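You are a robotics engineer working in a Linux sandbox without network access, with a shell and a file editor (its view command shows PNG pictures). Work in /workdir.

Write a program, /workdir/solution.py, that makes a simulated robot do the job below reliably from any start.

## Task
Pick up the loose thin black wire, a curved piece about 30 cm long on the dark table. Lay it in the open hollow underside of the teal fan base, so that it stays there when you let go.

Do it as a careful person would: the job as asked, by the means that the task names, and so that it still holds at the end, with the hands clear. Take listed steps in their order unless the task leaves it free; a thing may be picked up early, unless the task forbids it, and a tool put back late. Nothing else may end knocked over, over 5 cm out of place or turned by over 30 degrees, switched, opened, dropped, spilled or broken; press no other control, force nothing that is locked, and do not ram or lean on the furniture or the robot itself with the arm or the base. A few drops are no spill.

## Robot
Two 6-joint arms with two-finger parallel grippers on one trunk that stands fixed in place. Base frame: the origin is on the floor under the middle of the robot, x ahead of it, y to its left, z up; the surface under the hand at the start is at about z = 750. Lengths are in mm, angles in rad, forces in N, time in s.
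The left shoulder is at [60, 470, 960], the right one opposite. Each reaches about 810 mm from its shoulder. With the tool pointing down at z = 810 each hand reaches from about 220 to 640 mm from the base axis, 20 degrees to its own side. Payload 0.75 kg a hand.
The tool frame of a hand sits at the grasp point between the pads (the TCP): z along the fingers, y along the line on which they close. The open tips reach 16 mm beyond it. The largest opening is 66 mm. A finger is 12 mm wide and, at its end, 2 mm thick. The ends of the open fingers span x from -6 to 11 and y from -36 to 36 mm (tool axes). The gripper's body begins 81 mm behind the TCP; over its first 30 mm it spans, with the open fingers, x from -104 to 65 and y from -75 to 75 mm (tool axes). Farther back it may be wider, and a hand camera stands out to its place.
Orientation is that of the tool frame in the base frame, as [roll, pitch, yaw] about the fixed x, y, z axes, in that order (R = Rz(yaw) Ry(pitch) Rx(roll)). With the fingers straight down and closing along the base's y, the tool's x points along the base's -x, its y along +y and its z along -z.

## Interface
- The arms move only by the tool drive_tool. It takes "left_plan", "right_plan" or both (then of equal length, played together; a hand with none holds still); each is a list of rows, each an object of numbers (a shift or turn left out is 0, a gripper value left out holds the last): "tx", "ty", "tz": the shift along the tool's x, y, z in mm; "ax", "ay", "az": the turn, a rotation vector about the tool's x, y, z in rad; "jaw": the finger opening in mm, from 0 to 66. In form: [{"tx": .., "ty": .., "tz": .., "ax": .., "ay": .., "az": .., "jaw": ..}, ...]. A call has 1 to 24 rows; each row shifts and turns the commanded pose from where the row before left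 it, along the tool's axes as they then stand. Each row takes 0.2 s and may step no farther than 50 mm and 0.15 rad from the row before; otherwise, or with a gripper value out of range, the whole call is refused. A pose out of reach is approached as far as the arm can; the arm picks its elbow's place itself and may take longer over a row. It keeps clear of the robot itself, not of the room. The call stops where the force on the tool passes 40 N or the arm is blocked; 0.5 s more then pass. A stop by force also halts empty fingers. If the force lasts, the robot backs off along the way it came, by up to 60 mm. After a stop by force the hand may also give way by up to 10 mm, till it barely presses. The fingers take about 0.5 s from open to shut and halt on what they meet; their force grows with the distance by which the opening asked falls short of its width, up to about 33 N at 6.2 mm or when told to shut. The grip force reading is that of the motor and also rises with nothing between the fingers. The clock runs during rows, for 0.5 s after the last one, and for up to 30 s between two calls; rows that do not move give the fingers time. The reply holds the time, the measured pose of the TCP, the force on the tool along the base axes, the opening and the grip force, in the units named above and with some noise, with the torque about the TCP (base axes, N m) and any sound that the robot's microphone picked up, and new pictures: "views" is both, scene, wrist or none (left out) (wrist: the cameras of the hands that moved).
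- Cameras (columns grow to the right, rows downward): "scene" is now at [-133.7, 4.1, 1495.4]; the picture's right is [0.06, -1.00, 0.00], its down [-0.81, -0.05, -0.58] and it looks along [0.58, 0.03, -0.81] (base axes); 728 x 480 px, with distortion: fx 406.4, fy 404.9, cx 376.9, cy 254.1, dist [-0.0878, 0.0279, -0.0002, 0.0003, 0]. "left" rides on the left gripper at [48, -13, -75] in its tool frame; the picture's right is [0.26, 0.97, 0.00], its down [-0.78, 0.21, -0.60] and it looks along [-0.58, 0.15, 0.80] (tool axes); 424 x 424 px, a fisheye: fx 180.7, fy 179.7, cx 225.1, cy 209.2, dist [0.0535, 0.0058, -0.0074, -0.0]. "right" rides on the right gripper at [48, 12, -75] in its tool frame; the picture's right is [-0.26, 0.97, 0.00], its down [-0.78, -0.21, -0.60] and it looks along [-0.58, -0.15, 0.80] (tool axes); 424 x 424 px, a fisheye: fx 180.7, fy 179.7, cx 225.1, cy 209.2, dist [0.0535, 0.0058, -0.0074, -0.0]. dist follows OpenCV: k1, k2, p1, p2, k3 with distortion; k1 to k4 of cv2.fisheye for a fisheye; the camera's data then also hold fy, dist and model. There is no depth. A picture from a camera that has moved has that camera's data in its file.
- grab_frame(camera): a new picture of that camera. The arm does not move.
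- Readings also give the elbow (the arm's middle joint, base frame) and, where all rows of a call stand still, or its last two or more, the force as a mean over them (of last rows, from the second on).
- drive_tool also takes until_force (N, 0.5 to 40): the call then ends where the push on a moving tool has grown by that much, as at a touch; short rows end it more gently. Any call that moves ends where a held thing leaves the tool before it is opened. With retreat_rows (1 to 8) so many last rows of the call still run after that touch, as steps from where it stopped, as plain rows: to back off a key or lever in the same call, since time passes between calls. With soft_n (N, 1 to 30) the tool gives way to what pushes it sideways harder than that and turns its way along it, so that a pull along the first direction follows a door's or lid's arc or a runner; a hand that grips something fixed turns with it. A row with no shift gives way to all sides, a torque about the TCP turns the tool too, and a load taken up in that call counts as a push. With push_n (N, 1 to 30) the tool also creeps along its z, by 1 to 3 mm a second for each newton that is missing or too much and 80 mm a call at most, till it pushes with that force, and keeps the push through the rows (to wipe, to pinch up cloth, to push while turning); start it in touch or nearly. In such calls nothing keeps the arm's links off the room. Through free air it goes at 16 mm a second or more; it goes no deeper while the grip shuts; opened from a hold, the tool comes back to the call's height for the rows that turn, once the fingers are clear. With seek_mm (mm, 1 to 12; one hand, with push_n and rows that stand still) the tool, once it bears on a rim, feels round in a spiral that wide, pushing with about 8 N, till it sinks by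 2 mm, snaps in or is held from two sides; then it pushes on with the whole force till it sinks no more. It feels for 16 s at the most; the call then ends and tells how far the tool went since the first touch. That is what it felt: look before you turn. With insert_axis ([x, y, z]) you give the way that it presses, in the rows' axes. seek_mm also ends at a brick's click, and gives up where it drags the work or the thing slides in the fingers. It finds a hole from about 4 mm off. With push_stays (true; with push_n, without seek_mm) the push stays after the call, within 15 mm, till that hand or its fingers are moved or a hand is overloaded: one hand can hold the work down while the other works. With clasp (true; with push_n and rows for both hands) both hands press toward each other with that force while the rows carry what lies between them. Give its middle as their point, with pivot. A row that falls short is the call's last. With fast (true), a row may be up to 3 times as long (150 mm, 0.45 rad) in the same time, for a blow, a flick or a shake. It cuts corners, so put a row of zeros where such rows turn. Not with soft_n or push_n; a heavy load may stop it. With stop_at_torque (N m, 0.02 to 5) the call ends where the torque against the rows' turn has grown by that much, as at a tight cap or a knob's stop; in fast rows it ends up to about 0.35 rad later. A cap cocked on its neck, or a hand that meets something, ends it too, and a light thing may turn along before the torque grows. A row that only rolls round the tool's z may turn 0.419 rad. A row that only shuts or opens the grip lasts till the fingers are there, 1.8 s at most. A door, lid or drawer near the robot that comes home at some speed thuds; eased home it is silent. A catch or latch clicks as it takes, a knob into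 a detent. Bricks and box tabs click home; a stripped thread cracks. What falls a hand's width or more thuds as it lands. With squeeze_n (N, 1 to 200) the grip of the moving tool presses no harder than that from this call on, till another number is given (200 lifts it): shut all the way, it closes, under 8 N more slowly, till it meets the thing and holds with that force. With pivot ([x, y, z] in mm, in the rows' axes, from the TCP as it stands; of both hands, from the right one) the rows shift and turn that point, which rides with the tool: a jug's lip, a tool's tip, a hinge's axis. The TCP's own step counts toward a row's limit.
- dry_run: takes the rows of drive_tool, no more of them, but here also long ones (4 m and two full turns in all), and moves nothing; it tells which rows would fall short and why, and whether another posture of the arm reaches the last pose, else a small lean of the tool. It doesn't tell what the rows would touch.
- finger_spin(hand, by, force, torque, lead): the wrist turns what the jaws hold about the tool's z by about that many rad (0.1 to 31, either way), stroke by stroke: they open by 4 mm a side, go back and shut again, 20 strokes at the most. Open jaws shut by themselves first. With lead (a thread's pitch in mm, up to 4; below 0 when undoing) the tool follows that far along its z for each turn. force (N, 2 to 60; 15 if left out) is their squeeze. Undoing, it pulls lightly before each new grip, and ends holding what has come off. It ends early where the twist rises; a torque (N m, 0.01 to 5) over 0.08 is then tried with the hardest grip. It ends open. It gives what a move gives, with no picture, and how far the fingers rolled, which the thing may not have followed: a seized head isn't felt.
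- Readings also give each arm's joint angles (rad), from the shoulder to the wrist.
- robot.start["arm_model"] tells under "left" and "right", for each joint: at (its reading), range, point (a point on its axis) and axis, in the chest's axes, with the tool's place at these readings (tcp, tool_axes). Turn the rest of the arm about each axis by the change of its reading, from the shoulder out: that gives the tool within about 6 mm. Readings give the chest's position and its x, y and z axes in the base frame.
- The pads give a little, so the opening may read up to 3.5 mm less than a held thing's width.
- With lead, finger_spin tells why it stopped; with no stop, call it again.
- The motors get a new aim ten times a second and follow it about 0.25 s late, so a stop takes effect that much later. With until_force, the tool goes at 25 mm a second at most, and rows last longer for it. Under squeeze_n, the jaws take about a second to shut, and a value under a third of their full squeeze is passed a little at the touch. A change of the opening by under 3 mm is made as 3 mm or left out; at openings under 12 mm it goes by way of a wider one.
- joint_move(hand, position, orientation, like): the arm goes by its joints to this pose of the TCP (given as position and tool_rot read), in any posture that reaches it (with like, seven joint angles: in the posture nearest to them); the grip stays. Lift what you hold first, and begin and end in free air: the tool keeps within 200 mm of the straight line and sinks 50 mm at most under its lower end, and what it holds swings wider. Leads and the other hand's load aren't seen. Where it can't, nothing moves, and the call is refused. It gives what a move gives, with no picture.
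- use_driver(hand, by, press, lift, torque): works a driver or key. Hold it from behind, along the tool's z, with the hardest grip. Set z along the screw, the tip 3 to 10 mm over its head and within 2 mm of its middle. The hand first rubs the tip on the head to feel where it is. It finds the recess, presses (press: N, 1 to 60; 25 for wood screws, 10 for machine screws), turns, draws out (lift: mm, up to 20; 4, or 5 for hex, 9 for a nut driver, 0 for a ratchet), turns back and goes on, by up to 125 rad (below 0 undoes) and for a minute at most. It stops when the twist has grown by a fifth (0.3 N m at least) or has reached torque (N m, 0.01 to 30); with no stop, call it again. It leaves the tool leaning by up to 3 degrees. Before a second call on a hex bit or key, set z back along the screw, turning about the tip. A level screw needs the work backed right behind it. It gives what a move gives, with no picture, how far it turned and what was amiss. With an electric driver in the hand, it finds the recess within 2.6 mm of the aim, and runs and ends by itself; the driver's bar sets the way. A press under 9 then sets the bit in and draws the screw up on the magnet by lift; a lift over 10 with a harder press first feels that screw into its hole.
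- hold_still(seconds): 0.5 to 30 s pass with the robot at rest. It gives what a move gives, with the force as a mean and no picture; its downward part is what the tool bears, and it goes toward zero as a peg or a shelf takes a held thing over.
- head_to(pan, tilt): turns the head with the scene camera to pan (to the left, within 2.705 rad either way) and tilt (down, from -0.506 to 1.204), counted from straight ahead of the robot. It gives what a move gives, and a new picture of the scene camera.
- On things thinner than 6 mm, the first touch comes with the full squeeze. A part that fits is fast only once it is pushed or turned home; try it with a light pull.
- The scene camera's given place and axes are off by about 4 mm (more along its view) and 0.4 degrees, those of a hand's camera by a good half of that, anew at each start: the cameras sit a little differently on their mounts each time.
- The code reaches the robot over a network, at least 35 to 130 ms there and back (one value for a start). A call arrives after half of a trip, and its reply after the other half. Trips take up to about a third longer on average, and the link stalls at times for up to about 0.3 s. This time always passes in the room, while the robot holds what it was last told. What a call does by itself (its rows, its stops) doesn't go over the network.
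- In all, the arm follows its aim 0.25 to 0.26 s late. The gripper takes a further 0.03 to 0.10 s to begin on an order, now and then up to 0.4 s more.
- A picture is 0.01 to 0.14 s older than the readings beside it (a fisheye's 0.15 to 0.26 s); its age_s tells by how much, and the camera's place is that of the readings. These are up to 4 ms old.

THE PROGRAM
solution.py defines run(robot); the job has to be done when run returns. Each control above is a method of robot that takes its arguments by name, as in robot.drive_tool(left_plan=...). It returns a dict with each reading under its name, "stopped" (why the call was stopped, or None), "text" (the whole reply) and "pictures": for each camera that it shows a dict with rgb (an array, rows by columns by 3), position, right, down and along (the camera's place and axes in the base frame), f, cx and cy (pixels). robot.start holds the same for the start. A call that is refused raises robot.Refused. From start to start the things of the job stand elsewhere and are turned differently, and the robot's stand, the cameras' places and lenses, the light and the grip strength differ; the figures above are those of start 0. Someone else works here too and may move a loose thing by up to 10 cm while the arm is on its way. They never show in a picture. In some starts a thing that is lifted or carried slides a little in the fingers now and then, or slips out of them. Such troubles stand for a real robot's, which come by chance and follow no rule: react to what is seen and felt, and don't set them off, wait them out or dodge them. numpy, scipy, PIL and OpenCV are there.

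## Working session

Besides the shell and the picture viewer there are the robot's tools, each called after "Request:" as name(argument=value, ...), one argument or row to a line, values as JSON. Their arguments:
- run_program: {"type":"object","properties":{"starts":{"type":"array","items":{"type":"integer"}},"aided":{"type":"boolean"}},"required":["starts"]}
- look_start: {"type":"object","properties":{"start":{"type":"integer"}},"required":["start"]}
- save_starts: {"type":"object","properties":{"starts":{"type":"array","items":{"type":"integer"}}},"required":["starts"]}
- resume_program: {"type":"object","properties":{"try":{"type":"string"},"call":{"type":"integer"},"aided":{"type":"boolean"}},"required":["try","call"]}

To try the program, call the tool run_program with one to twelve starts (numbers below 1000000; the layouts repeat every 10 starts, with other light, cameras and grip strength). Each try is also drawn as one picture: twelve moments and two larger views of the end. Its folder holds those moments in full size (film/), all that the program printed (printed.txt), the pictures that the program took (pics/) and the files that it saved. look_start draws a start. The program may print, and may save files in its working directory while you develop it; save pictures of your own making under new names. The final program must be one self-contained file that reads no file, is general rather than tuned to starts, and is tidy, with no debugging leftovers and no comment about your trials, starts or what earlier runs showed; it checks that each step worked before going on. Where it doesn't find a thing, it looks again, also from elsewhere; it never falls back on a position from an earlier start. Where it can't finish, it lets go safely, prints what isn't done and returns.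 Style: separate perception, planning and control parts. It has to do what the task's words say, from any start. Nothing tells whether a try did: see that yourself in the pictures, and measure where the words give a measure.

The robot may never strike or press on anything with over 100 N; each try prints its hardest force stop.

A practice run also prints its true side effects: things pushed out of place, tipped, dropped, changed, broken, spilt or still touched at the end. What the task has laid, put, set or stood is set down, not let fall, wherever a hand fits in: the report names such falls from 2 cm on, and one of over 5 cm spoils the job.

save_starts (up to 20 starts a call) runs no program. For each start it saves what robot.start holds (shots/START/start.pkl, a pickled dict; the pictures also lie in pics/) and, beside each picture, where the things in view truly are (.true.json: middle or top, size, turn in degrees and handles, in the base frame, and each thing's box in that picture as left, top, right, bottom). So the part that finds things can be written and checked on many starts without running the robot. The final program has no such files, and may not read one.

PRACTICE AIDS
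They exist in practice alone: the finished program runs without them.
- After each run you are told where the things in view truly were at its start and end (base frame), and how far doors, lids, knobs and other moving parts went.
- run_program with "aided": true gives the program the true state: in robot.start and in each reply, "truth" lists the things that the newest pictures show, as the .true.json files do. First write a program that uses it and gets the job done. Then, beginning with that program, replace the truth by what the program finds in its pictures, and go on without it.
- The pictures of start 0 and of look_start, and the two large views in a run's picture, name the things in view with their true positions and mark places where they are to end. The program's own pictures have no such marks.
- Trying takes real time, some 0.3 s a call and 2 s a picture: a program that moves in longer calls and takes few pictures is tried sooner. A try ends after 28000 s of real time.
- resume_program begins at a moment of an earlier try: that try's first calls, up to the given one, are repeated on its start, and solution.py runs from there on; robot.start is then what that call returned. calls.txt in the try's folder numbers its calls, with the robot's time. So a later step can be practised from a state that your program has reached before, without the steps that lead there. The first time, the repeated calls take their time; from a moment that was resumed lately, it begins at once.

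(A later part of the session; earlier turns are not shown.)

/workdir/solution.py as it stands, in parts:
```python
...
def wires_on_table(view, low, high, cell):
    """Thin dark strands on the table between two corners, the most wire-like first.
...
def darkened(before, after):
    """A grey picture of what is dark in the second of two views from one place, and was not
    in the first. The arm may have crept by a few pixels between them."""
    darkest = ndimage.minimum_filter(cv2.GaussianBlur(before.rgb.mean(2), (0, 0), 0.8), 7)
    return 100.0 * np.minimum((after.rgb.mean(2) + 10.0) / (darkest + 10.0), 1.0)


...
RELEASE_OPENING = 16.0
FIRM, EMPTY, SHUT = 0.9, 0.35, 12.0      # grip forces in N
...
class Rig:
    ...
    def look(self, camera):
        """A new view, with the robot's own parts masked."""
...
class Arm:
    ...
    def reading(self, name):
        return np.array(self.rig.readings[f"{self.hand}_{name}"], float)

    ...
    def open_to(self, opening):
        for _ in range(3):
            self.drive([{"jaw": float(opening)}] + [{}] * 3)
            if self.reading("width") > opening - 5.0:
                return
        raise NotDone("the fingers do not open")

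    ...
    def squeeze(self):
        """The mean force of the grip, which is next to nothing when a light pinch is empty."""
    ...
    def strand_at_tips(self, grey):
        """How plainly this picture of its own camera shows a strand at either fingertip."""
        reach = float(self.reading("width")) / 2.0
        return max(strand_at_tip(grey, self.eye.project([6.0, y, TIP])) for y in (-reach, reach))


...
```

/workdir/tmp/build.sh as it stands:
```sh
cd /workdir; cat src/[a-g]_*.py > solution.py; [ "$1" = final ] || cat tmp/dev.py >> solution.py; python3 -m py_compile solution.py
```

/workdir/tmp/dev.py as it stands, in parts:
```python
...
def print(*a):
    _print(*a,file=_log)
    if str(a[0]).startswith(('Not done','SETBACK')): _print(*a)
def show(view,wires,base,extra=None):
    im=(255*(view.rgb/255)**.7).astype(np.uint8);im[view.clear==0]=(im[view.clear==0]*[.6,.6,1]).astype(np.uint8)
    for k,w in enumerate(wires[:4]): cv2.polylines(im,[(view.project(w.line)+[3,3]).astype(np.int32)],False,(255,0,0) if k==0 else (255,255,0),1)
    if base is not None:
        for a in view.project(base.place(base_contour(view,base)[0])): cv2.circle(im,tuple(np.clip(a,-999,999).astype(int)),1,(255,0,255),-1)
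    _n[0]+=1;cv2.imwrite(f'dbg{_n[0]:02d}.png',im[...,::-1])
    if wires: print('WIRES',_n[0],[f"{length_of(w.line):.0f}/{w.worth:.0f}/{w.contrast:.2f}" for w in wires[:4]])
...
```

```bash
cd /workdir && cat src/f_control.py src/g_job.py
```

```text
# ======================================================================================
# Control
# ======================================================================================

TRAVEL_HEIGHT = 260.0
SIGHT_OPENING = 34.0         # the hand's camera sees the wire between the fingers
TOUCH_OPENING = 18.0         # both fingertips get down to the table even if the hand is a little askew
PINCH_OPENING = 1.35         # a full squeeze can press the wire into a pad, where it then clings
RELEASE_OPENING = 16.0
FIRM, EMPTY, SHUT = 0.9, 0.35, 12.0      # grip forces in N


class Setback(Exception):
    """A step has failed. The job can be taken up again."""


class Slip(Setback):
    """The wire has left the fingers."""


class NotDone(Exception):
    """The job cannot go on."""


class Rig:
    """The robot with its newest readings, and its cameras."""

    def __init__(self, robot):
        self.robot = robot
        self.readings = dict(robot.start)
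        self.arms = {hand: Arm(self, hand) for hand in ("left", "right")}

    def call(self, control, **arguments):
        reply = getattr(self.robot, control)(**arguments)
        self.readings.update(reply)
        return reply

    def look(self, camera):
        """A new view, with the robot's own parts masked."""
        picture = self.call("grab_frame", camera=camera)["pictures"][camera]
        bodies = []
        for hand, arm in self.arms.items():
            bodies += arm.finger_corners() + (arm.own_corners() if hand == camera else arm.link_corners())
        shoulder = self.arms["left"].kinematics.shoulder
        bodies += [grid([-300, shoulder[0] + PLATE_AHEAD], [y, y + 100], [shoulder[2] - PLATE_BELOW])
                   for y in range(-700, 700, 100)]
        return view_past(picture, bodies)

    def face(self, place):
        """Turn the head toward a place on the table."""
        x, y, z = np.array([*place[:2], TABLE_Z]) - self.robot.start["pictures"]["scene"]["position"]
        self.call("head_to", pan=float(np.arctan2(y, x)),
                  tilt=float(np.clip(np.arctan2(-z, np.hypot(x, y)), 0.3, 1.15)))


class Arm:
    """Moves one hand through poses."""

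    def __init__(self, rig, hand):
        self.rig, self.hand = rig, hand
        self.kinematics = Kinematics(rig.readings, hand)
        tcp, axes = self.frame()
        own_view = view_past(rig.readings["pictures"][hand], self.finger_corners() + self.own_corners())
        self.eye = own_view.moved(tcp, -tcp, axes.T)

    def reading(self, name):
        return np.array(self.rig.readings[f"{self.hand}_{name}"], float)

    def frame(self):
        return self.reading("position"), Rotation.from_euler("xyz", self.reading("tool_rot")).as_matrix()

    def pose(self):
        return self.kinematics.pose_of(*self.frame())

    def finger_corners(self):
        tcp, axes = self.frame()
        return [tcp + corners @ axes.T for corners in finger_bodies(float(self.reading("width")))]

    def own_corners(self):
        """What of the hand, apart from the fingers, shows in its own camera."""
        tcp, axes = self.frame()
        return [tcp + grid([-110, 20], [y, y + 50], [-110, -62]) @ axes.T for y in (-75, -25, 25)]

    def link_corners(self):
        """The hand and the arm's links as other cameras see them."""
        tcp, axes = self.frame()
        cube = grid([-48, 48], [-48, 48], [-48, 48])
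        shoulder, elbow = self.kinematics.shoulder, self.reading("elbow")
        wrist = tcp - self.kinematics.hand * axes[:, 2]
        return ([tcp + grid(*(box + [-8, 8])) @ axes.T for box, _ in HAND[3:]]
                + [np.vstack([cube + elbow, cube + wrist]), np.vstack([cube + elbow, cube + shoulder]),
                   shoulder + grid([-110, 110], [-110, 110], [-PLATE_BELOW, 30])])

    def drive(self, rows, **options):
        """Returns why the call was stopped, or None."""
        return self.rig.call("drive_tool", **{f"{self.hand}_plan": rows}, **options)["stopped"]

    def rows_through(self, poses):
        tcps, axes = tool_frames(np.vstack([self.pose(), poses]))
        rows = []
        for k in range(len(poses)):
            shift = (tcps[k + 1] - tcps[k]) @ axes[k]
            spin = Rotation.from_matrix(axes[k].T @ axes[k + 1]).as_rotvec()
            rows.append(dict(zip(("tx", "ty", "tz", "ax", "ay", "az"), map(float, [*shift, *spin]))))
        return rows

    def can_pass(self, goals):
        """Whether the arm can go through these poses, clear of the robot's own body."""
        poses = between(np.vstack([self.pose(), goals[:-1]]), np.array(goals), 6).reshape(-1, 6)
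        return "fall short" not in self.rig.robot.dry_run(**{f"{self.hand}_plan": self.rows_through(poses)})["text"]

    def move(self, goal, step=30.0, turn=0.11, within=25.0, jaw=None, stops=0):
        """Go straight to a pose. The soft joints fall short of a command, so the rest of the way
        is sent again. More than the given number of stops, or staying far off, is a setback."""
        for _ in range(5 + stops):
            here = self.pose()
            count = 1 + int(max(np.linalg.norm(goal[:3] - here[:3]) / step, np.linalg.norm(goal[3:] - here[3:]) / turn))
            rows = self.rows_through(between(here, goal, count)[:24])
            if jaw is not None:
                rows[0]["jaw"], jaw = float(jaw), None
            stopped = self.drive(rows)
            if stopped and "left the tool" in stopped:      # also told when the fingers only settle
                if self.squeeze() < EMPTY:
                    raise Slip("the wire slipped out of the fingers")
            elif stopped:
                stops -= 1
                if stops < 0:
                    raise Setback(f"the {self.hand} arm was stopped ({stopped})")
            off = self.pose() - goal
            if np.linalg.norm(off[:3]) < within and np.linalg.norm(off[3:]) < 0.04 + within / 200.0:
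                return
        if np.linalg.norm(off[:3]) > within + 20.0:
            raise Setback(f"the {self.hand} hand did not reach its goal")

    def at_height(self, height, pose=None):
        pose = np.array(self.pose() if pose is None else pose)
        pose[2] = TABLE_Z + height
        return pose

    def travel(self, goal, jaw=None):
        """Take the hand to a pose by way of a height that clears everything on the table."""
        height = max(TRAVEL_HEIGHT, goal[2] - TABLE_Z)
        if self.pose()[2] < TABLE_Z + TRAVEL_HEIGHT - 25.0:
            self.move(self.at_height(TRAVEL_HEIGHT), within=40.0, stops=2)
        self.move(self.at_height(height, goal), step=38.0, turn=0.13, within=40.0, jaw=jaw, stops=1)
        if goal[2] < TABLE_Z + height:
            self.move(goal)

    def park(self, height=310.0):
        """Take the hand out of the head camera's view of the table."""
        shoulder = self.kinematics.shoulder
        rest = np.array([shoulder[0] + 300.0, 1.05 * shoulder[1], TABLE_Z + height, 0.0, 0.0, 0.0])
        if np.linalg.norm(self.pose()[:3] - rest[:3]) > 70.0:
            self.travel(rest)

    def open_to(self, opening):
        for _ in range(3):
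            self.drive([{"jaw": float(opening)}] + [{}] * 3)
            if self.reading("width") > opening - 5.0:
                return
        raise NotDone("the fingers do not open")

    def shut(self):
        self.drive([{"jaw": 0.0}] * 4)

    def touch_table(self):
        """Feel down along the fingers; False if they meet something else or nothing.
        The joints' friction can end a call early."""
        for _ in range(4):
            before = self.pose()[2]
            touched = self.drive([{"tz": 3.0}] * 8, until_force=4.0)
            height = self.pose()[2]
            if touched and (height < TABLE_Z + 3.0 or before - height < 2.0):
                return height < TABLE_Z + 10.0
        return False

    def pinch(self):
        """Close the fingers on the wire; False if it is not between them. They stop up to a
        millimetre off what is asked, so they close anew until they press it."""
        for opening in np.linspace(11.0, 7.0, 7):
            self.drive([{"jaw": PINCH_OPENING}] * 4)
            width, force = self.reading("width"), self.reading("grip_force")
            if force > SHUT and width < 0.5:
                self.shut()
                return True
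            if force < FIRM and width < PINCH_OPENING - 0.25:
                return False
            if force > FIRM and (width < 2.2 or opening < 9.0):      # two strands are thicker
                return True
            self.drive([{"jaw": float(opening)}] * 3)
        return False

    def squeeze(self):
        """The mean force of the grip, which is next to nothing when a light pinch is empty."""
        forces = []
        for _ in range(3):
            shut = self.reading("grip_force") > SHUT and self.reading("width") < 0.5
            self.drive([{"jaw": 0.0} if shut else {}])
            forces.append(self.reading("grip_force"))
        return np.mean(forces)

    def strand_at_tips(self, grey):
        """How plainly this picture of its own camera shows a strand at either fingertip."""
        reach = float(self.reading("width")) / 2.0
        return max(strand_at_tip(grey, self.eye.project([6.0, y, TIP])) for y in (-reach, reach))


ATTEMPTS = 7
TABLE_CORNERS = (170.0, -700.0), (760.0, 700.0)
TABLE_PLACES = [(430.0, 100.0), (430.0, -250.0), (430.0, 420.0), (620.0, 0.0)]      # where the head looks
NEAR_PLACES = [(300.0, 200.0), (300.0, -50.0), (320.0, 420.0), (500.0, 330.0), (480.0, -80.0)]   # and a hand


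class Job:
    """Finds, picks up and lays in the wire, and checks each of these steps."""

    def __init__(self, robot):
        self.rig = Rig(robot)
        self.clearance = Clearance()
        self.arm = self.base = self.tail_costs = None
        self.grip = None            # how the wire is pinched, while the fingers hold it
        self.way_out = []           # the poses by which the hand came into a narrow place
        self.trail = None           # where the wire has lain or may have fallen
        self.blanks = []            # where the fingers found no wire

    def do(self):
        trouble = None
        for _ in range(ATTEMPTS):
            try:
                self.withdraw()
                self.find_base()
                if self.grip is None:
                    self.choose_arm()
                    self.pick_up(self.find_wire())
                self.lay_in()
                self.inspect()
                return
            except Setback as setback:
                trouble = setback
                print("SETBACK", setback)
                if isinstance(setback, Slip) and self.grip is not None:
                    self.grip, self.trail = None, resample(np.array([self.grip.pose, self.arm.pose()])[:, :3], 40.0)
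        raise NotDone(trouble)

    # ---- Looking ---------------------------------------------------------------------

    def find_base(self):
        for arm in self.rig.arms.values():
            if arm is self.arm and self.grip is not None:
                arm.park(self.grip.hang + 170.0)
            else:
                arm.park()
        for place in TABLE_PLACES:
            self.rig.face(place)
            self.base = find_base(self.rig.look("scene"))
            if self.base is not None:
                return
        raise NotDone("the fan base is not to be seen")

    def base_has_moved(self, view):
        """Whether a picture of the head camera speaks against the fan base's known pose."""
        if not faces_base(view, self.base):
            return False
        seen, match = track_base(view, self.base)
        return match < 0.6 or np.abs(seen.place(RIM) - self.base.place(RIM)).max() > 15.0

    def choose_arm(self):
        """Take the arm on the fan base's side, or the other one if that cannot reach into it."""
        for arm in sorted(self.rig.arms.values(), key=lambda arm: -self.base.y * arm.kinematics.shoulder[1]):
            plans = {tail: plan_lay(self.base, arm.kinematics, self.clearance, 0.62 * WIRE_LENGTH, tail)
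                     for tail in (1, -1)}
            if any(plan.is_safe() for plan in plans.values()):
                least = min(plan.cost for plan in plans.values())
                self.arm = arm
                self.tail_costs = {tail: min(plan.cost - least, 25.0) for tail, plan in plans.items()}
                return
        raise NotDone("no hand can reach into the fan base's hollow")

    def strands_in(self, camera, low, high, cell):
        view = self.rig.look(camera)
        for part in (TRAY, NECK):
            view.hide(self.base.place(part))
        wires = list(filter(self.may_be_wire, wires_on_table(view, low, high, cell)))
        show(view, wires, self.base)
        return view, wires

    def may_be_wire(self, wire):
        """Seams and the rims of other things show like short pieces of the wire, so these count
        only near where it has been."""
        near = self.trail is None or distance_to(wire, self.trail) < 120.0
        return wire.worth > 200.0 or near and all(distance_to(wire, [blank]) > 12.0 for blank in self.blanks)

    def courses(self):
        """Points of the table that are worth a look with the hand's camera, the likeliest first."""
        for place in TABLE_PLACES:
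            self.arm.park()
            self.rig.face(place)
            course = likely_course(*self.strands_in("scene", *TABLE_CORNERS, 1.8))
            if course is not None:
                yield course
        for x, y, *_ in NEAR_PLACES if self.trail is None else resample(self.trail, 130.0):
            yield grid(x + np.linspace(-70, 70, 5), y + np.linspace(-90, 90, 5), [TABLE_Z])

    def find_wire(self):
        """Search till the wire is plain to see. A crumpled one may show only in pieces: then the
        likeliest piece will do."""
        pieces = []
        for course in self.courses():
            pieces += self.trace(course)
            plain = list(filter(is_plain, pieces))
            if plain:
                return max(plain, key=lambda wire: length_of(wire.line))
        if not pieces:
            raise NotDone("the wire is not to be seen on the table")
        return max(pieces, key=likeness)

    def trace(self, course):
        """Follow up a course with the hand's camera, till the whole wire is seen.
        Returns the strands that are like it."""
        pieces, tried = [], []
        while course is not None and len(tried) < 4:
            tried.append(plan_survey(course, self.arm.eye, self.base, self.arm.kinematics, self.clearance, tried))
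            self.arm.travel(tried[-1], jaw=66.0)
            middle = course.mean(0)
            view, wires = self.strands_in(self.arm.hand, middle - 280.0, middle + 280.0, 1.2)
            wires.sort(key=likeness, reverse=True)
            pieces += [wire for wire in wires if likeness(wire) > 2.2 and wire.worth > 40.0]
            course = likely_course(view, wires)
            if any(is_plain(wire) and length_of(wire.line) > 0.9 * WIRE_LENGTH for wire in pieces):
                break
        return pieces

    # ---- Picking up ------------------------------------------------------------------

    def choose_grip(self, wire):
        grips = plan_grips(wire, self.base, self.arm.kinematics, self.clearance, self.tail_costs)
        for grip in grips[:60:3]:
            deeper = grip.pose - [4.0, 0.0, 6.0, 0.0, 0.0, 0.0]
            if self.arm.can_pass([self.arm.at_height(TRAVEL_HEIGHT, grip.pose), backed_off(deeper, 110.0), deeper]):
                return grip
        self.blanks.append(wire.line[len(wire.line) // 2])
        raise Setback("the hand finds no room to grip the wire")

    def pick_up(self, wire):
        arm = self.arm
        self.trail = wire.line
        grip = self.choose_grip(wire)
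        print("GRIP", np.round(grip.pose, 2), grip[1:], self.tail_costs)
        pose = grip.pose.copy()
        arm.travel(backed_off(pose, 150.0), jaw=SIGHT_OPENING)
        if self.base_has_moved(self.rig.look("scene")):
            raise Setback("the fan base has been moved")
        self.way_out = [backed_off(pose, 150.0)]
        for distance, cell in ((60.0, 0.9), (20.0, 0.7), (20.0, 0.7), (20.0, 0.7)):
            arm.move(backed_off(pose, distance), step=15.0, within=6.0)
            shift = wire_shift(self.rig.look(arm.hand), wire, pose[:3], 85.0, cell)
            print("SHIFT", shift)
            if shift is None:
                raise Setback("the wire is not where it was seen")
            wire = wire._replace(line=wire.line + shift)
            pose[:3] += shift
            if distance < 30.0 and self.lift_off(pose):
                break
        else:
            self.blanks.append(pose[:3])
            raise Setback("the fingers get no hold of the wire")
        self.grip = grip._replace(pose=pose)
        arm.move(backed_off(pose, 70.0), step=10.0)
        self.way_out = []
        arm.move(arm.at_height(grip.hang + 140.0), step=25.0)
        view = self.rig.look("scene")
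        squeeze = arm.squeeze()
        if squeeze < EMPTY or squeeze > SHUT and wire_shift(view, wire, wire.line.mean(0), 200.0, 1.8) is not None:
            raise Slip("the wire stayed behind")
        if self.base_has_moved(view):
            raise Setback("the fan base has been moved")

    def lift_off(self, pose):
        """Pinch the wire and lift it a little. If it is not held firmly, end open above it."""
        arm = self.arm
        arm.move(backed_off(pose, 12.0), step=8.0, within=4.0, jaw=TOUCH_OPENING)
        if not arm.touch_table():
            self.blanks.append(pose[:3])
            raise Setback("the fingertips do not get down to the table")
        pinched = arm.pinch()
        with suppress(Slip):
            arm.move(backed_off(pose, 28.0), step=6.0, within=12.0)
            squeeze = arm.squeeze() if pinched else -1
            print("SQUEEZE", arm.reading("width"), squeeze)
            if squeeze > 0.8 * FIRM:
                return True
        arm.move(backed_off(pose, 12.0), step=8.0, within=6.0)
        arm.open_to(SIGHT_OPENING)
        return False

    # ---- Laying in -------------------------------------------------------------------

    def lay_in(self):
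        arm, kinematics = self.arm, self.arm.kinematics
        plan = plan_lay(self.base, kinematics, self.clearance, self.grip.hang, self.grip.tail)
        print("PLAN", np.round(self.base, 2), np.round(plan[1:], 1))
        if not plan.is_safe():
            raise Setback("the hand cannot reach into the hollow")
        for pose in plan_carry(arm.pose(), plan.poses[0], self.grip.hang, self.base, kinematics, self.clearance):
            arm.move(pose, step=22.0, turn=0.09, stops=1)
        way = self.approach(plan.poses)
        for _ in range(6):
            if self.set_down(way):
                return
            arm.shut()          # a squeeze lets the wire spring off the pad that it clings to
            way = way[-4:]
        raise NotDone("the wire clings to a finger")

    def approach(self, stops):
        """Come down over the hollow till the hand's camera has confirmed where it is.
        Returns the rest of the way, corrected for how the hand truly stands."""
        arm, kinematics = self.arm, self.arm.kinematics
        self.way_out = [stops[0]]
        offset = hand_offset(self.sight(), self.base, arm.pose()[:3])
        way = between(stops[1:-1], stops[2:], 3).reshape(-1, 6)
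        pose = stops[1] if offset is None else corrected(stops[1:2], offset, kinematics)[0]
        for k, gap in enumerate(self.clearance.of_hand(self.base, kinematics, way[:3])):
            arm.move(pose, step=12.0, turn=0.05, within=10.0)
            self.way_out.append(pose)
            view = self.sight()
            offset = hand_offset(view, self.base, arm.pose()[:3])
            print("OFFSET", offset and (np.round(offset[0], 1), np.round(Rotation.from_matrix(offset[1]).as_rotvec(degrees=True), 1)))
            if offset is not None:
                return corrected(way[k:], offset, kinematics)
            if gap < 55.0 or faces_base(view, self.base):
                break
            pose = way[k]
        raise Setback("the fan base is not where it was seen")

    def sight(self):
        """A view from the hand, with a check that the fingers still hold the wire."""
        view = self.rig.look(self.arm.hand)
        if self.arm.squeeze() < EMPTY and self.arm.strand_at_tips(view.rgb.mean(2)) < 0.15:
            raise Slip("the wire slipped out of the fingers")
        return view

    def set_down(self, way):
        """Lower the wire along these poses, let go and come up a little. Returns whether the wire
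        has left the fingers: one that clings to a finger moves with it as they open wider."""
        arm, depth = self.arm, len(self.way_out) + len(way) - 4
        with suppress(Slip):
            for pose in way:
                arm.move(pose, step=6.0, turn=0.03, within=9.0)
                self.way_out.append(pose)
        self.rig.look(arm.hand)
        arm.open_to(RELEASE_OPENING)
        self.grip = None
        self.withdraw(depth)
        before = self.rig.look(arm.hand)
        arm.open_to(50.0)
        score = arm.strand_at_tips(darkened(before, self.rig.look(arm.hand)))
        print("CHECK cling", score)
        return score < 0.105

    def inspect(self):
        """Get clear, and check from the hand and from the head that none of the wire has come out
        over the rim."""
        middle = self.base.spot(60.0, 0.0, 0.0)
        self.trail = self.base.place(RIM)
        wires = self.strands_in(self.arm.hand, middle - 240.0, middle + 240.0, 1.2)[1]
        self.withdraw()
        self.arm.park()
        wires += self.strands_in("scene", middle - 300.0, middle + 300.0, 1.8)[1]
        print("CHECK table", [(round(float(likeness(w)), 1), round(distance_to(w, self.trail))) for w in sorted(wires, key=likeness)[::-1][:2]])
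        for wire in filter(is_plain, wires):
            if distance_to(wire, self.base.place(RIM)) < 45.0:
                self.trail = wire.line
                raise Setback("the wire has not stayed in the hollow")

    # ---- Getting clear ---------------------------------------------------------------

    def withdraw(self, left=0):
        """Leave a narrow place by the way in, till so many of its poses are left."""
        while len(self.way_out) > left:
            self.arm.move(self.way_out[-1], step=8.0, turn=0.04, within=12.0, stops=3)
            self.way_out.pop()

    def give_up(self):
        """Get clear, and put back on the table what the fingers still hold."""
        self.withdraw()
        if self.grip is not None:
            arm, grip = self.arm, self.grip
            arm.move(arm.at_height(grip.hang + 150.0), stops=2)
            arm.move(arm.at_height(grip.hang + 150.0, grip.pose), step=22.0, stops=2)
            arm.move(backed_off(grip.pose, 18.0), step=12.0, within=8.0, stops=1)
            arm.open_to(SIGHT_OPENING)
        if self.arm is not None:
            self.arm.park()


def run(robot):
    job = Job(robot)
    try:
        job.do()
    except (NotDone, robot.Refused) as reason:
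        print(f"Not done: the wire is not known to lie in the fan base, because {reason}.")
        with suppress(Setback, NotDone, robot.Refused):
            job.give_up()
```

```bash
cd /workdir && rm -rf tmp/src_v4 && cp -r src tmp/src_v4 && python3 - <<'E'
import re
p='src/g_job.py'
s=open(p).read()
s=s.replace('''                print("SETBACK", setback)\n''','''                print(f"Trying again: {setback}.")\n''')
s=s.replace('''        wires = list(filter(self.may_be_wire, wires_on_table(view, low, high, cell)))
        show(view, wires, self.base)
        return view, wires
''','''        return view, list(filter(self.may_be_wire, wires_on_table(view, low, high, cell)))
''')
s=re.sub(r'^ *print\("(GRIP|SHIFT|PLAN|OFFSET|CHECK table)".*\n','',s,flags=re.M)
s=s.replace('''            squeeze = arm.squeeze() if pinched else -1
            print("SQUEEZE", arm.reading("width"), squeeze)
            if squeeze > 0.8 * FIRM:
''','''            if pinched and arm.squeeze() > 0.8 * FIRM:
''')
s=s.replace('''        self.rig.look(arm.hand)
        arm.open_to(RELEASE_OPENING)
''','''        arm.open_to(RELEASE_OPENING)
''')
s=s.replace('''        score = arm.strand_at_tips(darkened(before, self.rig.look(arm.hand)))
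        print("CHECK cling", score)
        return score < 0.105
''','''        return arm.strand_at_tips(darkened(before, self.rig.look(arm.hand))) < 0.105
''')
open(p,'w').write(s)
E
grep -n "print\|show(" src/*.py; cat tmp/dev.py; sh tmp/build.sh final; python3 - <<'E'
import ast,re
src=open('/workdir/solution.py').read()
t=ast.parse(src)
names=set()
for n in ast.walk(t):
    if isinstance(n,(ast.FunctionDef,ast.ClassDef)): names.add(n.name)
    if isinstance(n,(ast.Import,ast.ImportFrom)):
        for a in n.names: names.add(a.asname or a.name)
for n in t.body:
    if isinstance(n,ast.Assign):
        for x in ast.walk(n.targets[0]):
            if isinstance(x,ast.Name): names.add(x.id)
for n in sorted(names):
    c=len(re.findall(r'\b'+n+r'\b',src))
    if c<2: print('unused',n)
print(max(map(len,src.splitlines())))
print([i for i,l in enumerate(src.splitlines(),1) if len(l)>120])
print(re.findall(r'.{20}\n\n\n\n.{20}',src))
print(re.findall(r'[^\n]*[^\n]\n\n?(?:def |class |# =====)[^\n]*',src))
E
```

```text
src/g_job.py:33:                print(f"Trying again: {setback}.")
src/g_job.py:282:        print(f"Not done: the wire is not known to lie in the fan base, because {reason}.")


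# ---- DEV hooks
import sys as _sys
_n=[0];_T={};_print=print;_log=open('log.txt','w',buffering=1)
def print(*a):
    _print(*a,file=_log)
    if str(a[0]).startswith(('Not done','SETBACK')): _print(*a)
def show(view,wires,base,extra=None):
    im=(255*(view.rgb/255)**.7).astype(np.uint8);im[view.clear==0]=(im[view.clear==0]*[.6,.6,1]).astype(np.uint8)
    for k,w in enumerate(wires[:4]): cv2.polylines(im,[(view.project(w.line)+[3,3]).astype(np.int32)],False,(255,0,0) if k==0 else (255,255,0),1)
    if base is not None:
        for a in view.project(base.place(base_contour(view,base)[0])): cv2.circle(im,tuple(np.clip(a,-999,999).astype(int)),1,(255,0,255),-1)
    _n[0]+=1;cv2.imwrite(f'dbg{_n[0]:02d}.png',im[...,::-1])
    if wires: print('WIRES',_n[0],[f"{length_of(w.line):.0f}/{w.worth:.0f}/{w.contrast:.2f}" for w in wires[:4]])
_call=Rig.call
def _logged(self,control,**a):
    r=_call(self,control,**a)
    for t in (self.robot.start.get('truth') or [])+(r.get('truth') or []):
        if t['name']=='fan base': _T['b']=t
    if control=='drive_tool':
        h='left' if 'left_plan' in a else 'right'
        print(f"  t={r['time_s']:.1f} {h[0]} n={len(a[h+'_plan'])} {np.round(self.arms[h].pose(),2).tolist()} F={r[h+'_ft_force']} w={r[h+'_width']} g={r[h+'_grip_force']}",('STOP '+r['stopped']) if r['stopped'] else '',[l for l in r['text'].split('\n') if 'sound' in l or 'heard' in l or 'short' in l] or '')
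    if control=='grab_frame':
        _T['k']=_T.get('k',0)+1
        import pickle
        pickle.dump(({k:v for k,v in self.readings.items() if k not in('pictures','text')},r['pictures'],r.get('truth')),open(f"look{_T['k']:02d}.pkl",'wb'))
        for t in r.get('truth') or []:
            if t['name']=='black wire' and 'b' in _T:
                b=_T['b'];Q=Rotation.from_euler('z',b['yaw'],degrees=True).as_matrix();f=lambda P:np.round((np.array(P)-[*b['centre'][:2],750])@Q).astype(int).tolist()
                print('TRUE look',_T['k'],a['camera'],t['centre'],'local',f(t['centre']),f(t['corners']),t['top_z']-750,'base',b['centre'],b['yaw'])
    return r
Rig.call=_logged
120
[]
[]
['from scipy.spatial.transform import Rotation\n\n# ======================================================================================', '# Shapes\n# ======================================================================================', '# Perception\n# ======================================================================================', '# ---- The wire ------------------------------------------------------------------------\n\ndef line_kernels(count=16, length=3.5):', '# Planning\n# ======================================================================================', '    return poses[costs.argmin()]\n\n# ======================================================================================', '# Control\n# ======================================================================================']
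```

```bash
cd /workdir && echo >> src/e_plan.py && sh tmp/build.sh final && grep -n -B3 -A3 "^# Control" solution.py && grep -n -B4 -A2 "^ATTEMPTS" solution.py && wc -l solution.py && cp solution.py tmp/final_v1.py
```

```text
876-
877-
878-# ======================================================================================
879:# Control
880-# ======================================================================================
881-
882-TRAVEL_HEIGHT = 260.0
1081-        reach = float(self.reading("width")) / 2.0
1082-        return max(strand_at_tip(grey, self.eye.project([6.0, y, TIP])) for y in (-reach, reach))
1083-
1084-
1085:ATTEMPTS = 7
1086-TABLE_CORNERS = (170.0, -700.0), (760.0, 700.0)
1087-TABLE_PLACES = [(430.0, 100.0), (430.0, -250.0), (430.0, 420.0), (620.0, 0.0)]      # where the head looks
1368 solution.py
```

Request:
run_program(
  starts=[100,101,102,103,104,105,106,107,108,109],
)

```text
start 100: the program ran to its end; ended at 125 s after 76 calls; force stops 0; side effects: none; picture: runs/024_start100/film.png
truly, at the start (base frame, mm): black wire middle [250.0, 233.0, 751.0]; fan base middle [562.0, 151.0, 785.0], turned -7.0 degrees
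truly, at the end (base frame, mm): black wire middle [673.0, 123.0, 775.0]; fan base middle [562.0, 151.0, 785.0], turned -7.0 degrees; pliers middle [321.0, 642.0, 758.0], turned 0.0 degrees; insulating tape middle [490.0, 610.0, 759.0], turned -90.0 degrees; yellow screwdriver middle [574.0, -418.0, 758.0], turned -51.0 degrees; capacitor middle [619.0, -442.0, 761.0], turned -14.0 degrees; paint brush middle [560.0, 705.0, 757.0], turned 7.0 degrees
truly, parts that move: low key slides from 0 (shut) to 6 (open) mm: -0 at the start, -0 to -0 on the way, -0 at the end; off key slides from 0 (shut) to 6 (open) mm: -0 at the start, -0 to -0 on the way, -0 at the end; medium key slides from 0 (shut) to 6 (open) mm: -0 at the start, -0 to -0 on the way, -0 at the end; high key slides from 0 (shut) to 6 (open) mm: -0 at the start, -0 to -0 on the way, -0 at the end

start 101: the program ran to its end; ended at 104 s after 65 calls; force stops 0; side effects: none; picture: runs/024_start101/film.png
truly, at the start (base frame, mm): black wire middle [300.0, 183.0, 751.0]; fan base middle [535.0, 103.0, 785.0], turned 172.0 degrees; speed switch middle [449.0, 119.0, 789.0], turned 172.0 degrees
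truly, at the end (base frame, mm): black wire middle [441.0, 103.0, 775.0]; fan base middle [535.0, 103.0, 785.0], turned 172.0 degrees; pliers middle [371.0, 592.0, 758.0], turned 0.0 degrees; insulating tape middle [540.0, 560.0, 759.0], turned -90.0 degrees; yellow screwdriver middle [624.0, -468.0, 758.0], turned -51.0 degrees; paint brush middle [610.0, 655.0, 757.0], turned 7.0 degrees; capacitor middle [669.0, -492.0, 761.0], turned -14.0 degrees
truly, parts that move: low key slides from 0 (shut) to 6 (open) mm: -0 at the start, -0 to -0 on the way, -0 at the end; medium key slides from 0 (shut) to 6 (open) mm: -0 at the start, -0 to -0 on the way, -0 at the end; off key slides from 0 (shut) to 6 (open) mm: -0 at the start, -0 to -0 on the way, -0 at the end; high key slides from 0 (shut) to 6 (open) mm: -0 at the start, -0 to -0 on the way, -0 at the end

start 102: the program ran to its end; ended at 99 s after 63 calls; force stops 0; side effects: none; picture: runs/024_start102/film.png
truly, at the start (base frame, mm): black wire middle [300.0, 233.0, 751.0]; fan base middle [474.0, 188.0, 785.0], turned -176.0 degrees; yellow screwdriver middle [624.0, -418.0, 758.0], turned -51.0 degrees; capacitor middle [669.0, -442.0, 761.0], turned -14.0 degrees; speed switch middle [387.0, 186.0, 789.0], turned -176.0 degrees
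truly, at the end (base frame, mm): black wire middle [401.0, 163.0, 794.0]; fan base middle [474.0, 188.0, 785.0], turned -176.0 degrees; yellow screwdriver middle [624.0, -418.0, 758.0], turned -51.0 degrees; pliers middle [371.0, 642.0, 758.0], turned 0.0 degrees; insulating tape middle [540.0, 610.0, 759.0], turned -90.0 degrees; capacitor middle [669.0, -442.0, 761.0], turned -14.0 degrees; high key middle [398.0, 215.0, 770.0], slid to -0.0 (shut 0.0, open 6.0); speed switch middle [387.0, 186.0, 789.0], turned -176.0 degrees; medium key middle [400.0, 196.0, 770.0], slid to -0.0 (shut 0.0, open 6.0)
truly, parts that move: low key slides from 0 (shut) to 6 (open) mm: -0 at the start, -0 to -0 on the way, -0 at the end; medium key slides from 0 (shut) to 6 (open) mm: -0 at the start, -0 to -0 on the way, -0 at the end; off key slides from 0 (shut) to 6 (open) mm: -0 at the start, -0 to -0 on the way, -0 at the end; high key slides from 0 (shut) to 6 (open) mm: -0 at the start, -0 to -0 on the way, -0 at the end

start 103: the program ran to its end; ended at 94 s after 63 calls; force stops 0; side effects: none; picture: runs/024_start103/film.png
truly, at the start (base frame, mm): black wire middle [300.0, 183.0, 751.0]; fan base middle [547.0, 141.0, 785.0], turned -176.0 degrees; speed switch middle [460.0, 138.0, 789.0], turned -176.0 degrees
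truly, at the end (base frame, mm): black wire middle [453.0, 137.0, 774.0]; fan base middle [547.0, 141.0, 785.0], turned -176.0 degrees; pliers middle [371.0, 592.0, 758.0], turned 0.0 degrees; insulating tape middle [540.0, 560.0, 759.0], turned -90.0 degrees; yellow screwdriver middle [624.0, -468.0, 758.0], turned -51.0 degrees; paint brush middle [610.0, 655.0, 757.0], turned 7.0 degrees; capacitor middle [669.0, -492.0, 761.0], turned -14.0 degrees
truly, parts that move: low key slides from 0 (shut) to 6 (open) mm: -0 at the start, -0 to -0 on the way, -0 at the end; medium key slides from 0 (shut) to 6 (open) mm: -0 at the start, -0 to -0 on the way, -0 at the end; off key slides from 0 (shut) to 6 (open) mm: -0 at the start, -0 to -0 on the way, -0 at the end; high key slides from 0 (shut) to 6 (open) mm: -0 at the start, -0 to -0 on the way, -0 at the end

start 104: the program ran to its end; ended at 157 s after 98 calls; force stops 0; side effects: none; picture: runs/024_start104/film.png
truly, at the start (base frame, mm): black wire middle [250.0, 233.0, 751.0]; fan base middle [544.0, 145.0, 785.0], turned -11.0 degrees; front cover middle [628.0, -94.0, 765.0], turned -74.0 degrees
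truly, at the end (base frame, mm): black wire middle [668.0, 104.0, 760.0]; fan base middle [544.0, 145.0, 785.0], turned -11.0 degrees; pliers middle [321.0, 642.0, 758.0], turned 0.0 degrees; insulating tape middle [490.0, 610.0, 759.0], turned -90.0 degrees; yellow screwdriver middle [574.0, -418.0, 758.0], turned -51.0 degrees; capacitor middle [619.0, -442.0, 761.0], turned -14.0 degrees; paint brush middle [560.0, 705.0, 757.0], turned 7.0 degrees
truly, parts that move: low key slides from 0 (shut) to 6 (open) mm: -0 at the start, -0 to -0 on the way, -0 at the end; off key slides from 0 (shut) to 6 (open) mm: -0 at the start, -0 to -0 on the way, -0 at the end; medium key slides from 0 (shut) to 6 (open) mm: -0 at the start, -0 to -0 on the way, -0 at the end; high key slides from 0 (shut) to 6 (open) mm: -0 at the start, -0 to -0 on the way, -0 at the end

start 105: the program ran to its end; ended at 127 s after 78 calls; force stops 0; side effects: none; picture: runs/024_start105/film.png
truly, at the start (base frame, mm): black wire middle [250.0, 233.0, 751.0]; fan base middle [481.0, 188.0, 785.0], turned 166.0 degrees; speed switch middle [397.0, 212.0, 789.0], turned 166.0 degrees; pliers middle [321.0, 642.0, 758.0], turned 0.0 degrees; insulating tape middle [490.0, 610.0, 759.0], turned -90.0 degrees; front cover middle [628.0, -94.0, 765.0], turned -74.0 degrees
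truly, at the end (base frame, mm): black wire middle [414.0, 193.0, 794.0]; fan base middle [481.0, 188.0, 785.0], turned 166.0 degrees; pliers middle [321.0, 642.0, 758.0], turned 0.0 degrees; insulating tape middle [490.0, 610.0, 759.0], turned -90.0 degrees; yellow screwdriver middle [574.0, -418.0, 758.0], turned -51.0 degrees; high key middle [417.0, 236.0, 770.0], slid to -0.0 (shut 0.0, open 6.0); speed switch middle [397.0, 212.0, 789.0], turned 166.0 degrees; capacitor middle [619.0, -442.0, 761.0], turned -14.0 degrees; medium key middle [412.0, 218.0, 770.0], slid to -0.0 (shut 0.0, open 6.0); low key middle [408.0, 200.0, 770.0], slid to -0.0 (shut 0.0, open 6.0); paint brush middle [560.0, 705.0, 757.0], turned 7.0 degrees; off key middle [404.0, 182.0, 770.0], slid to -0.0 (shut 0.0, open 6.0)
truly, parts that move: low key slides from 0 (shut) to 6 (open) mm: -0 at the start, -0 to -0 on the way, -0 at the end; medium key slides from 0 (shut) to 6 (open) mm: -0 at the start, -0 to -0 on the way, -0 at the end; off key slides from 0 (shut) to 6 (open) mm: -0 at the start, -0 to -0 on the way, -0 at the end; high key slides from 0 (shut) to 6 (open) mm: -0 at the start, -0 to -0 on the way, -0 at the end

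start 106: the program ran to its end; ended at 115 s after 76 calls; force stops 0; side effects: none; picture: runs/024_start106/film.png
truly, at the start (base frame, mm): black wire middle [250.0, 183.0, 751.0]; fan base middle [476.0, 138.0, 785.0], turned -7.0 degrees; yellow screwdriver middle [574.0, -468.0, 758.0], turned -51.0 degrees; capacitor middle [619.0, -492.0, 761.0], turned -14.0 degrees; capacitor lead middle [678.0, -486.0, 755.0]; capacitor lead middle [679.0, -504.0, 755.0]; white motor lead middle [700.0, -384.0, 762.0]; yellow motor lead middle [698.0, -383.0, 758.0]; swing knob middle [616.0, -235.0, 758.0], turned -95.0 degrees; pliers middle [321.0, 592.0, 758.0], turned 0.0 degrees; guard nut middle [703.0, -575.0, 757.0], turned -90.0 degrees; insulating tape middle [490.0, 560.0, 759.0], turned -90.0 degrees; crank wheel middle [729.0, -312.0, 785.0], turned to 0.0 degrees (shut 0.0, open 360.0); motor shaft middle [770.0, -464.0, 789.0], turned to -0.1 degrees (shut 0.0, open 360.0)
truly, at the end (base frame, mm): black wire middle [567.0, 105.0, 776.0]; fan base middle [476.0, 138.0, 785.0], turned -7.0 degrees; yellow screwdriver middle [574.0, -468.0, 758.0], turned -51.0 degrees; pliers middle [321.0, 592.0, 758.0], turned 0.0 degrees; insulating tape middle [490.0, 560.0, 759.0], turned -90.0 degrees; capacitor middle [619.0, -492.0, 761.0], turned -14.0 degrees; paint brush middle [560.0, 655.0, 757.0], turned 7.0 degrees; white motor lead middle [700.0, -384.0, 762.0]; yellow motor lead middle [698.0, -383.0, 758.0]; swing knob middle [616.0, -235.0, 758.0], turned -95.0 degrees; guard nut middle [703.0, -575.0, 757.0], turned -90.0 degrees; crank wheel middle [729.0, -312.0, 785.0], turned to 0.0 degrees (shut 0.0, open 360.0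); motor shaft middle [770.0, -464.0, 789.0], turned to -0.1 degrees (shut 0.0, open 360.0)
truly, parts that move: crank wheel turns from 0 (shut) to 360 (open) degrees: 0 at the start, 0 to 0 on the way, 0 at the end; motor shaft turns from 0 (shut) to 360 (open) degrees: -0.1 at the start, -0.1 to -0.1 on the way, -0.1 at the end; high key slides from 0 (shut) to 6 (open) mm: -0 at the start, -0 to -0 on the way, -0 at the end; low key slides from 0 (shut) to 6 (open) mm: -0 at the start, -0 to -0 on the way, -0 at the end; off key slides from 0 (shut) to 6 (open) mm: -0 at the start, -0 to -0 on the way, -0 at the end; medium key slides from 0 (shut) to 6 (open) mm: -0 at the start, -0 to -0 on the way, -0 at the end

start 107: the program ran to its end; ended at 107 s after 76 calls; force stops 0; side effects: none; picture: runs/024_start107/film.png
truly, at the start (base frame, mm): black wire middle [250.0, 183.0, 751.0]; fan base middle [428.0, 46.0, 785.0], turned 83.0 degrees; speed switch middle [442.0, 132.0, 789.0], turned 83.0 degrees
truly, at the end (base frame, mm): black wire middle [454.0, 144.0, 783.0]; fan base middle [428.0, 46.0, 785.0], turned 83.0 degrees; pliers middle [321.0, 592.0, 758.0], turned 0.0 degrees; insulating tape middle [490.0, 560.0, 759.0], turned -90.0 degrees; yellow screwdriver middle [574.0, -468.0, 758.0], turned -51.0 degrees; capacitor middle [619.0, -492.0, 761.0], turned -14.0 degrees; paint brush middle [560.0, 655.0, 757.0], turned 7.0 degrees

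start 108: the program ran to its end; ended at 92 s after 65 calls; force stops 0; side effects: none; picture: runs/024_start108/film.png
truly, at the start (base frame, mm): black wire middle [250.0, 283.0, 751.0]; fan base middle [473.0, 180.0, 785.0], turned -89.0 degrees; yellow screwdriver middle [574.0, -368.0, 758.0], turned -51.0 degrees; capacitor middle [619.0, -392.0, 761.0], turned -14.0 degrees; guard nut middle [703.0, -475.0, 757.0], turned -90.0 degrees; rear guard middle [704.0, -637.0, 815.0], turned -90.0 degrees; bottom plate middle [721.0, -592.0, 798.0], turned -83.0 degrees; front guard middle [704.0, -637.0, 786.0], turned -90.0 degrees
truly, at the end (base frame, mm): black wire middle [452.0, 113.0, 793.0]; fan base middle [473.0, 180.0, 785.0], turned -89.0 degrees; yellow screwdriver middle [574.0, -368.0, 758.0], turned -51.0 degrees; capacitor middle [619.0, -392.0, 761.0], turned -14.0 degrees; pliers middle [321.0, 692.0, 758.0], turned 0.0 degrees; insulating tape middle [490.0, 660.0, 759.0], turned -90.0 degrees; guard nut middle [703.0, -475.0, 757.0], turned -90.0 degrees; rear guard middle [704.0, -637.0, 815.0], turned -90.0 degrees; bottom plate middle [721.0, -592.0, 798.0], turned -83.0 degrees; front guard middle [704.0, -637.0, 786.0], turned -90.0 degrees
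truly, parts that move: high key slides from 0 (shut) to 6 (open) mm: -0 at the start, -0 to -0 on the way, -0 at the end; medium key slides from 0 (shut) to 6 (open) mm: -0 at the start, -0 to -0 on the way, -0 at the end; low key slides from 0 (shut) to 6 (open) mm: -0 at the start, -0 to -0 on the way, -0 at the end; off key slides from 0 (shut) to 6 (open) mm: -0 at the start, -0 to -0 on the way, -0 at the end

start 109: the program ran to its end; ended at 96 s after 68 calls; force stops 0; side effects: none; picture: runs/024_start109/film.png
truly, at the start (base frame, mm): black wire middle [250.0, 283.0, 751.0]; fan base middle [516.0, 193.0, 785.0], turned 3.0 degrees; yellow screwdriver middle [574.0, -368.0, 758.0], turned -51.0 degrees; capacitor middle [619.0, -392.0, 761.0], turned -14.0 degrees; capacitor lead middle [679.0, -404.0, 755.0]; capacitor lead middle [678.0, -386.0, 755.0]; guard nut middle [703.0, -475.0, 757.0], turned -90.0 degrees; rear guard middle [704.0, -637.0, 815.0], turned -90.0 degrees; bottom plate middle [721.0, -592.0, 798.0], turned -83.0 degrees; front guard middle [704.0, -637.0, 786.0], turned -90.0 degrees
truly, at the end (base frame, mm): black wire middle [619.0, 219.0, 779.0]; fan base middle [516.0, 193.0, 785.0], turned 3.0 degrees; yellow screwdriver middle [574.0, -368.0, 758.0], turned -51.0 degrees; capacitor middle [619.0, -392.0, 761.0], turned -14.0 degrees; pliers middle [321.0, 692.0, 758.0], turned 0.0 degrees; insulating tape middle [490.0, 660.0, 759.0], turned -90.0 degrees; capacitor lead middle [678.0, -386.0, 755.0]; guard nut middle [703.0, -475.0, 757.0], turned -90.0 degrees; rear guard middle [704.0, -637.0, 815.0], turned -90.0 degrees; bottom plate middle [721.0, -592.0, 798.0], turned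 -83.0 degrees; front guard middle [704.0, -637.0, 786.0], turned -90.0 degrees; white motor lead middle [700.0, -284.0, 762.0]
truly, parts that move: high key slides from 0 (shut) to 6 (open) mm: -0 at the start, -0 to -0 on the way, -0 at the end; off key slides from 0 (shut) to 6 (open) mm: -0 at the start, -0 to -0 on the way, -0 at the end; low key slides from 0 (shut) to 6 (open) mm: -0 at the start, -0 to -0 on the way, -0 at the end; medium key slides from 0 (shut) to 6 (open) mm: -0 at the start, -0 to -0 on the way, -0 at the end
```

View /workdir/runs/024_start104/film.png

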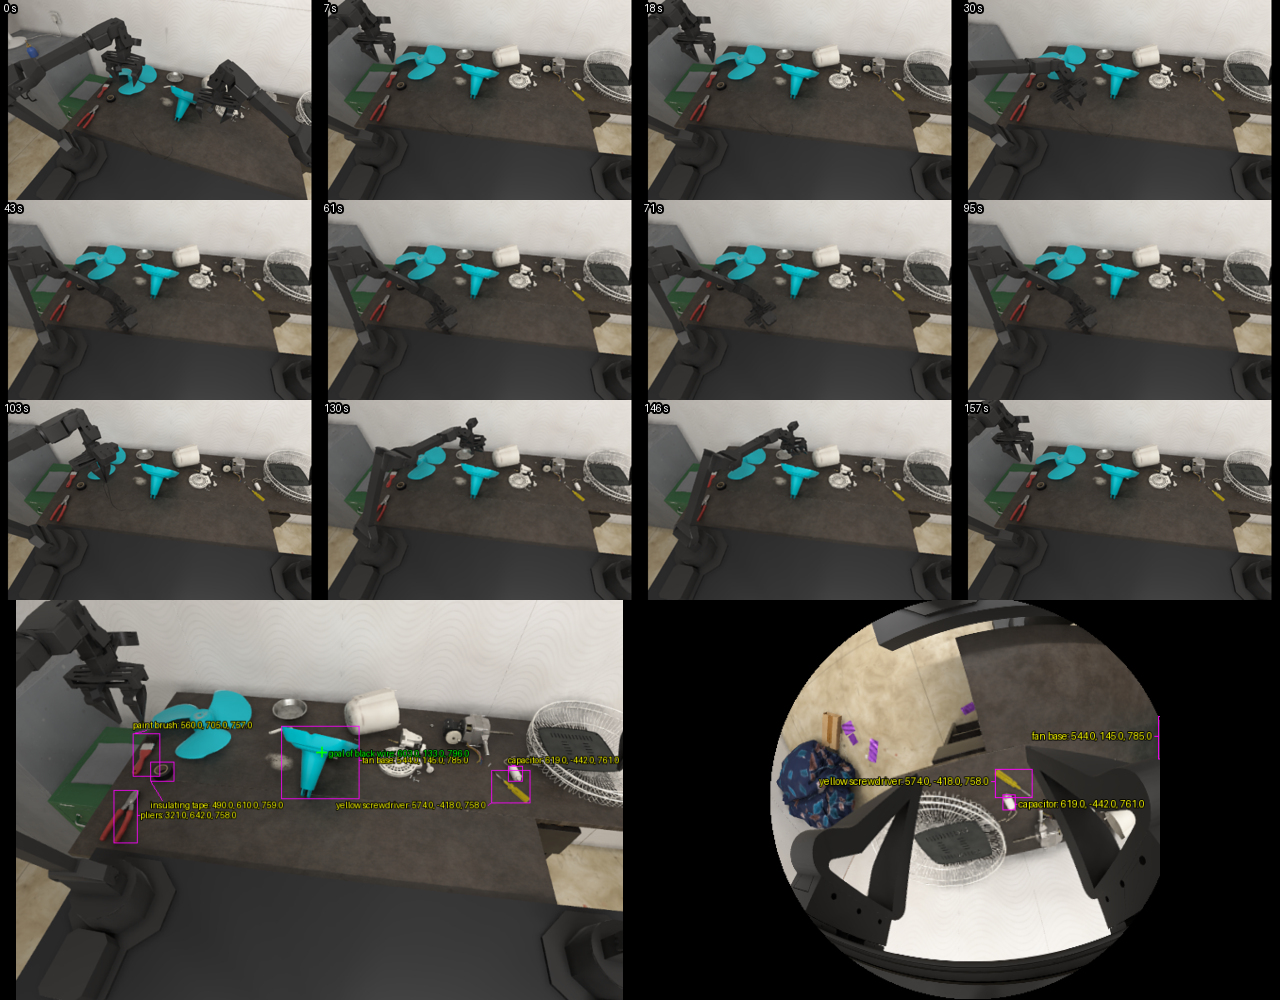

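```bash
cd /workdir && for s in 100 101 102 103 104 105 106 107 108 109; do echo "== $s: $(cat runs/024_start$s/printed.txt)"; done; ls runs/024_start104 runs/024_start104/pics runs/024_start104/film; cut -c1-170 runs/024_start104/calls.txt
```

```text
== 100: 
== 101: 
== 102: 
== 103: 
== 104: 
== 105: 
== 106: 
== 107: 
== 108: 
== 109: 
runs/024_start104:
calls.txt
film
film.png
pics
printed.txt
solution.py

runs/024_start104/film:
00_0s.png
01_7s.png
02_18s.png
03_30s.png
04_43s.png
05_61s.png
06_71s.png
07_95s.png
08_103s.png
09_130s.png
10_146s.png
11_157s.png

runs/024_start104/pics:
000_left.json
000_left.png
000_right.json
000_right.png
000_scene.json
000_scene.png
004_scene.json
004_scene.png
005_scene.json
005_scene.png
006_scene.json
006_scene.png
007_scene.json
007_scene.png
010_left.json
010_left.png
019_scene.json
019_scene.png
021_left.json
021_left.png
023_left.json
023_left.png
052_left.json
052_left.png
075_scene.json
075_scene.png
082_left.json
082_left.png
089_left.json
089_left.png
107_left.json
107_left.png
110_left.json
110_left.png
111_left.json
111_left.png
118_scene.json
118_scene.png
1 1.7 s drive_tool
2 5.2 s drive_tool
3 6.4 s head_to
4 6.6 s grab_frame
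5 18.3 s head_to
6 18.4 s grab_frame
7 21.2 s drive_tool
8 22.7 s drive_tool
9 22.8 s grab_frame
10 23.4 s dry_run
11 23.5 s dry_run
12 23.6 s dry_run
13 25.0 s drive_tool
14 28.7 s drive_tool
15 30.3 s drive_tool
16 30.4 s grab_frame
17 32.5 s drive_tool
18 32.7 s grab_frame
19 34.0 s drive_tool
20 34.2 s grab_frame
21 35.4 s drive_tool
22 37.1 s drive_tool
23 43.3 s drive_tool
24 44.8 s drive_tool
25 46.2 s drive_tool
26 47.6 s drive_tool
27 49.3 s drive_tool
28 50.7 s drive_tool
29 52.4 s drive_tool
30 53.6 s drive_tool
31 55.2 s drive_tool
32 56.7 s drive_tool
33 58.3 s drive_tool
34 59.8 s drive_tool
35 61.2 s drive_tool
36 62.6 s drive_tool
37 64.3 s drive_tool
38 65.3 s drive_tool
39 66.3 s drive_tool
40 68.0 s drive_tool
41 68.9 s drive_tool
42 69.7 s drive_tool
43 69.8 s grab_frame
44 71.4 s drive_tool
45 72.4 s drive_tool
46 73.3 s drive_tool
47 75.0 s drive_tool
48 81.3 s drive_tool
49 82.5 s drive_tool
50 88.7 s drive_tool
51 90.2 s drive_tool
52 91.6 s drive_tool
53 93.0 s drive_tool
54 94.7 s drive_tool
55 96.3 s drive_tool
56 97.1 s drive_tool
57 98.0 s drive_tool
58 98.8 s drive_tool
59 100.4 s drive_tool
60 103.3 s drive_tool
61 103.4 s grab_frame
62 104.3 s drive_tool
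63 105.1 s drive_tool
64 106.0 s drive_tool
65 115.2 s drive_tool
66 117.6 s drive_tool
67 117.8 s grab_frame
68 118.6 s drive_tool
69 119.4 s drive_tool
70 120.3 s drive_tool
71 122.3 s drive_tool
72 123.4 s drive_tool
73 123.5 s grab_frame
74 124.3 s drive_tool
75 125.2 s drive_tool
76 126.0 s drive_tool
77 127.7 s drive_tool
78 129.5 s drive_tool
79 131.1 s drive_tool
80 132.6 s drive_tool
81 134.4 s drive_tool
82 135.8 s drive_tool
83 137.4 s drive_tool
84 138.3 s drive_tool
85 139.7 s drive_tool
86 141.2 s drive_tool
87 142.6 s drive_tool
88 144.2 s drive_tool
89 144.4 s grab_frame
90 146.0 s drive_tool
91 146.1 s grab_frame
92 146.3 s grab_frame
93 148.1 s drive_tool
94 149.5 s drive_tool
95 151.1 s drive_tool
96 154.2 s drive_tool
97 157.2 s drive_tool
98 157.3 s grab_frame
```

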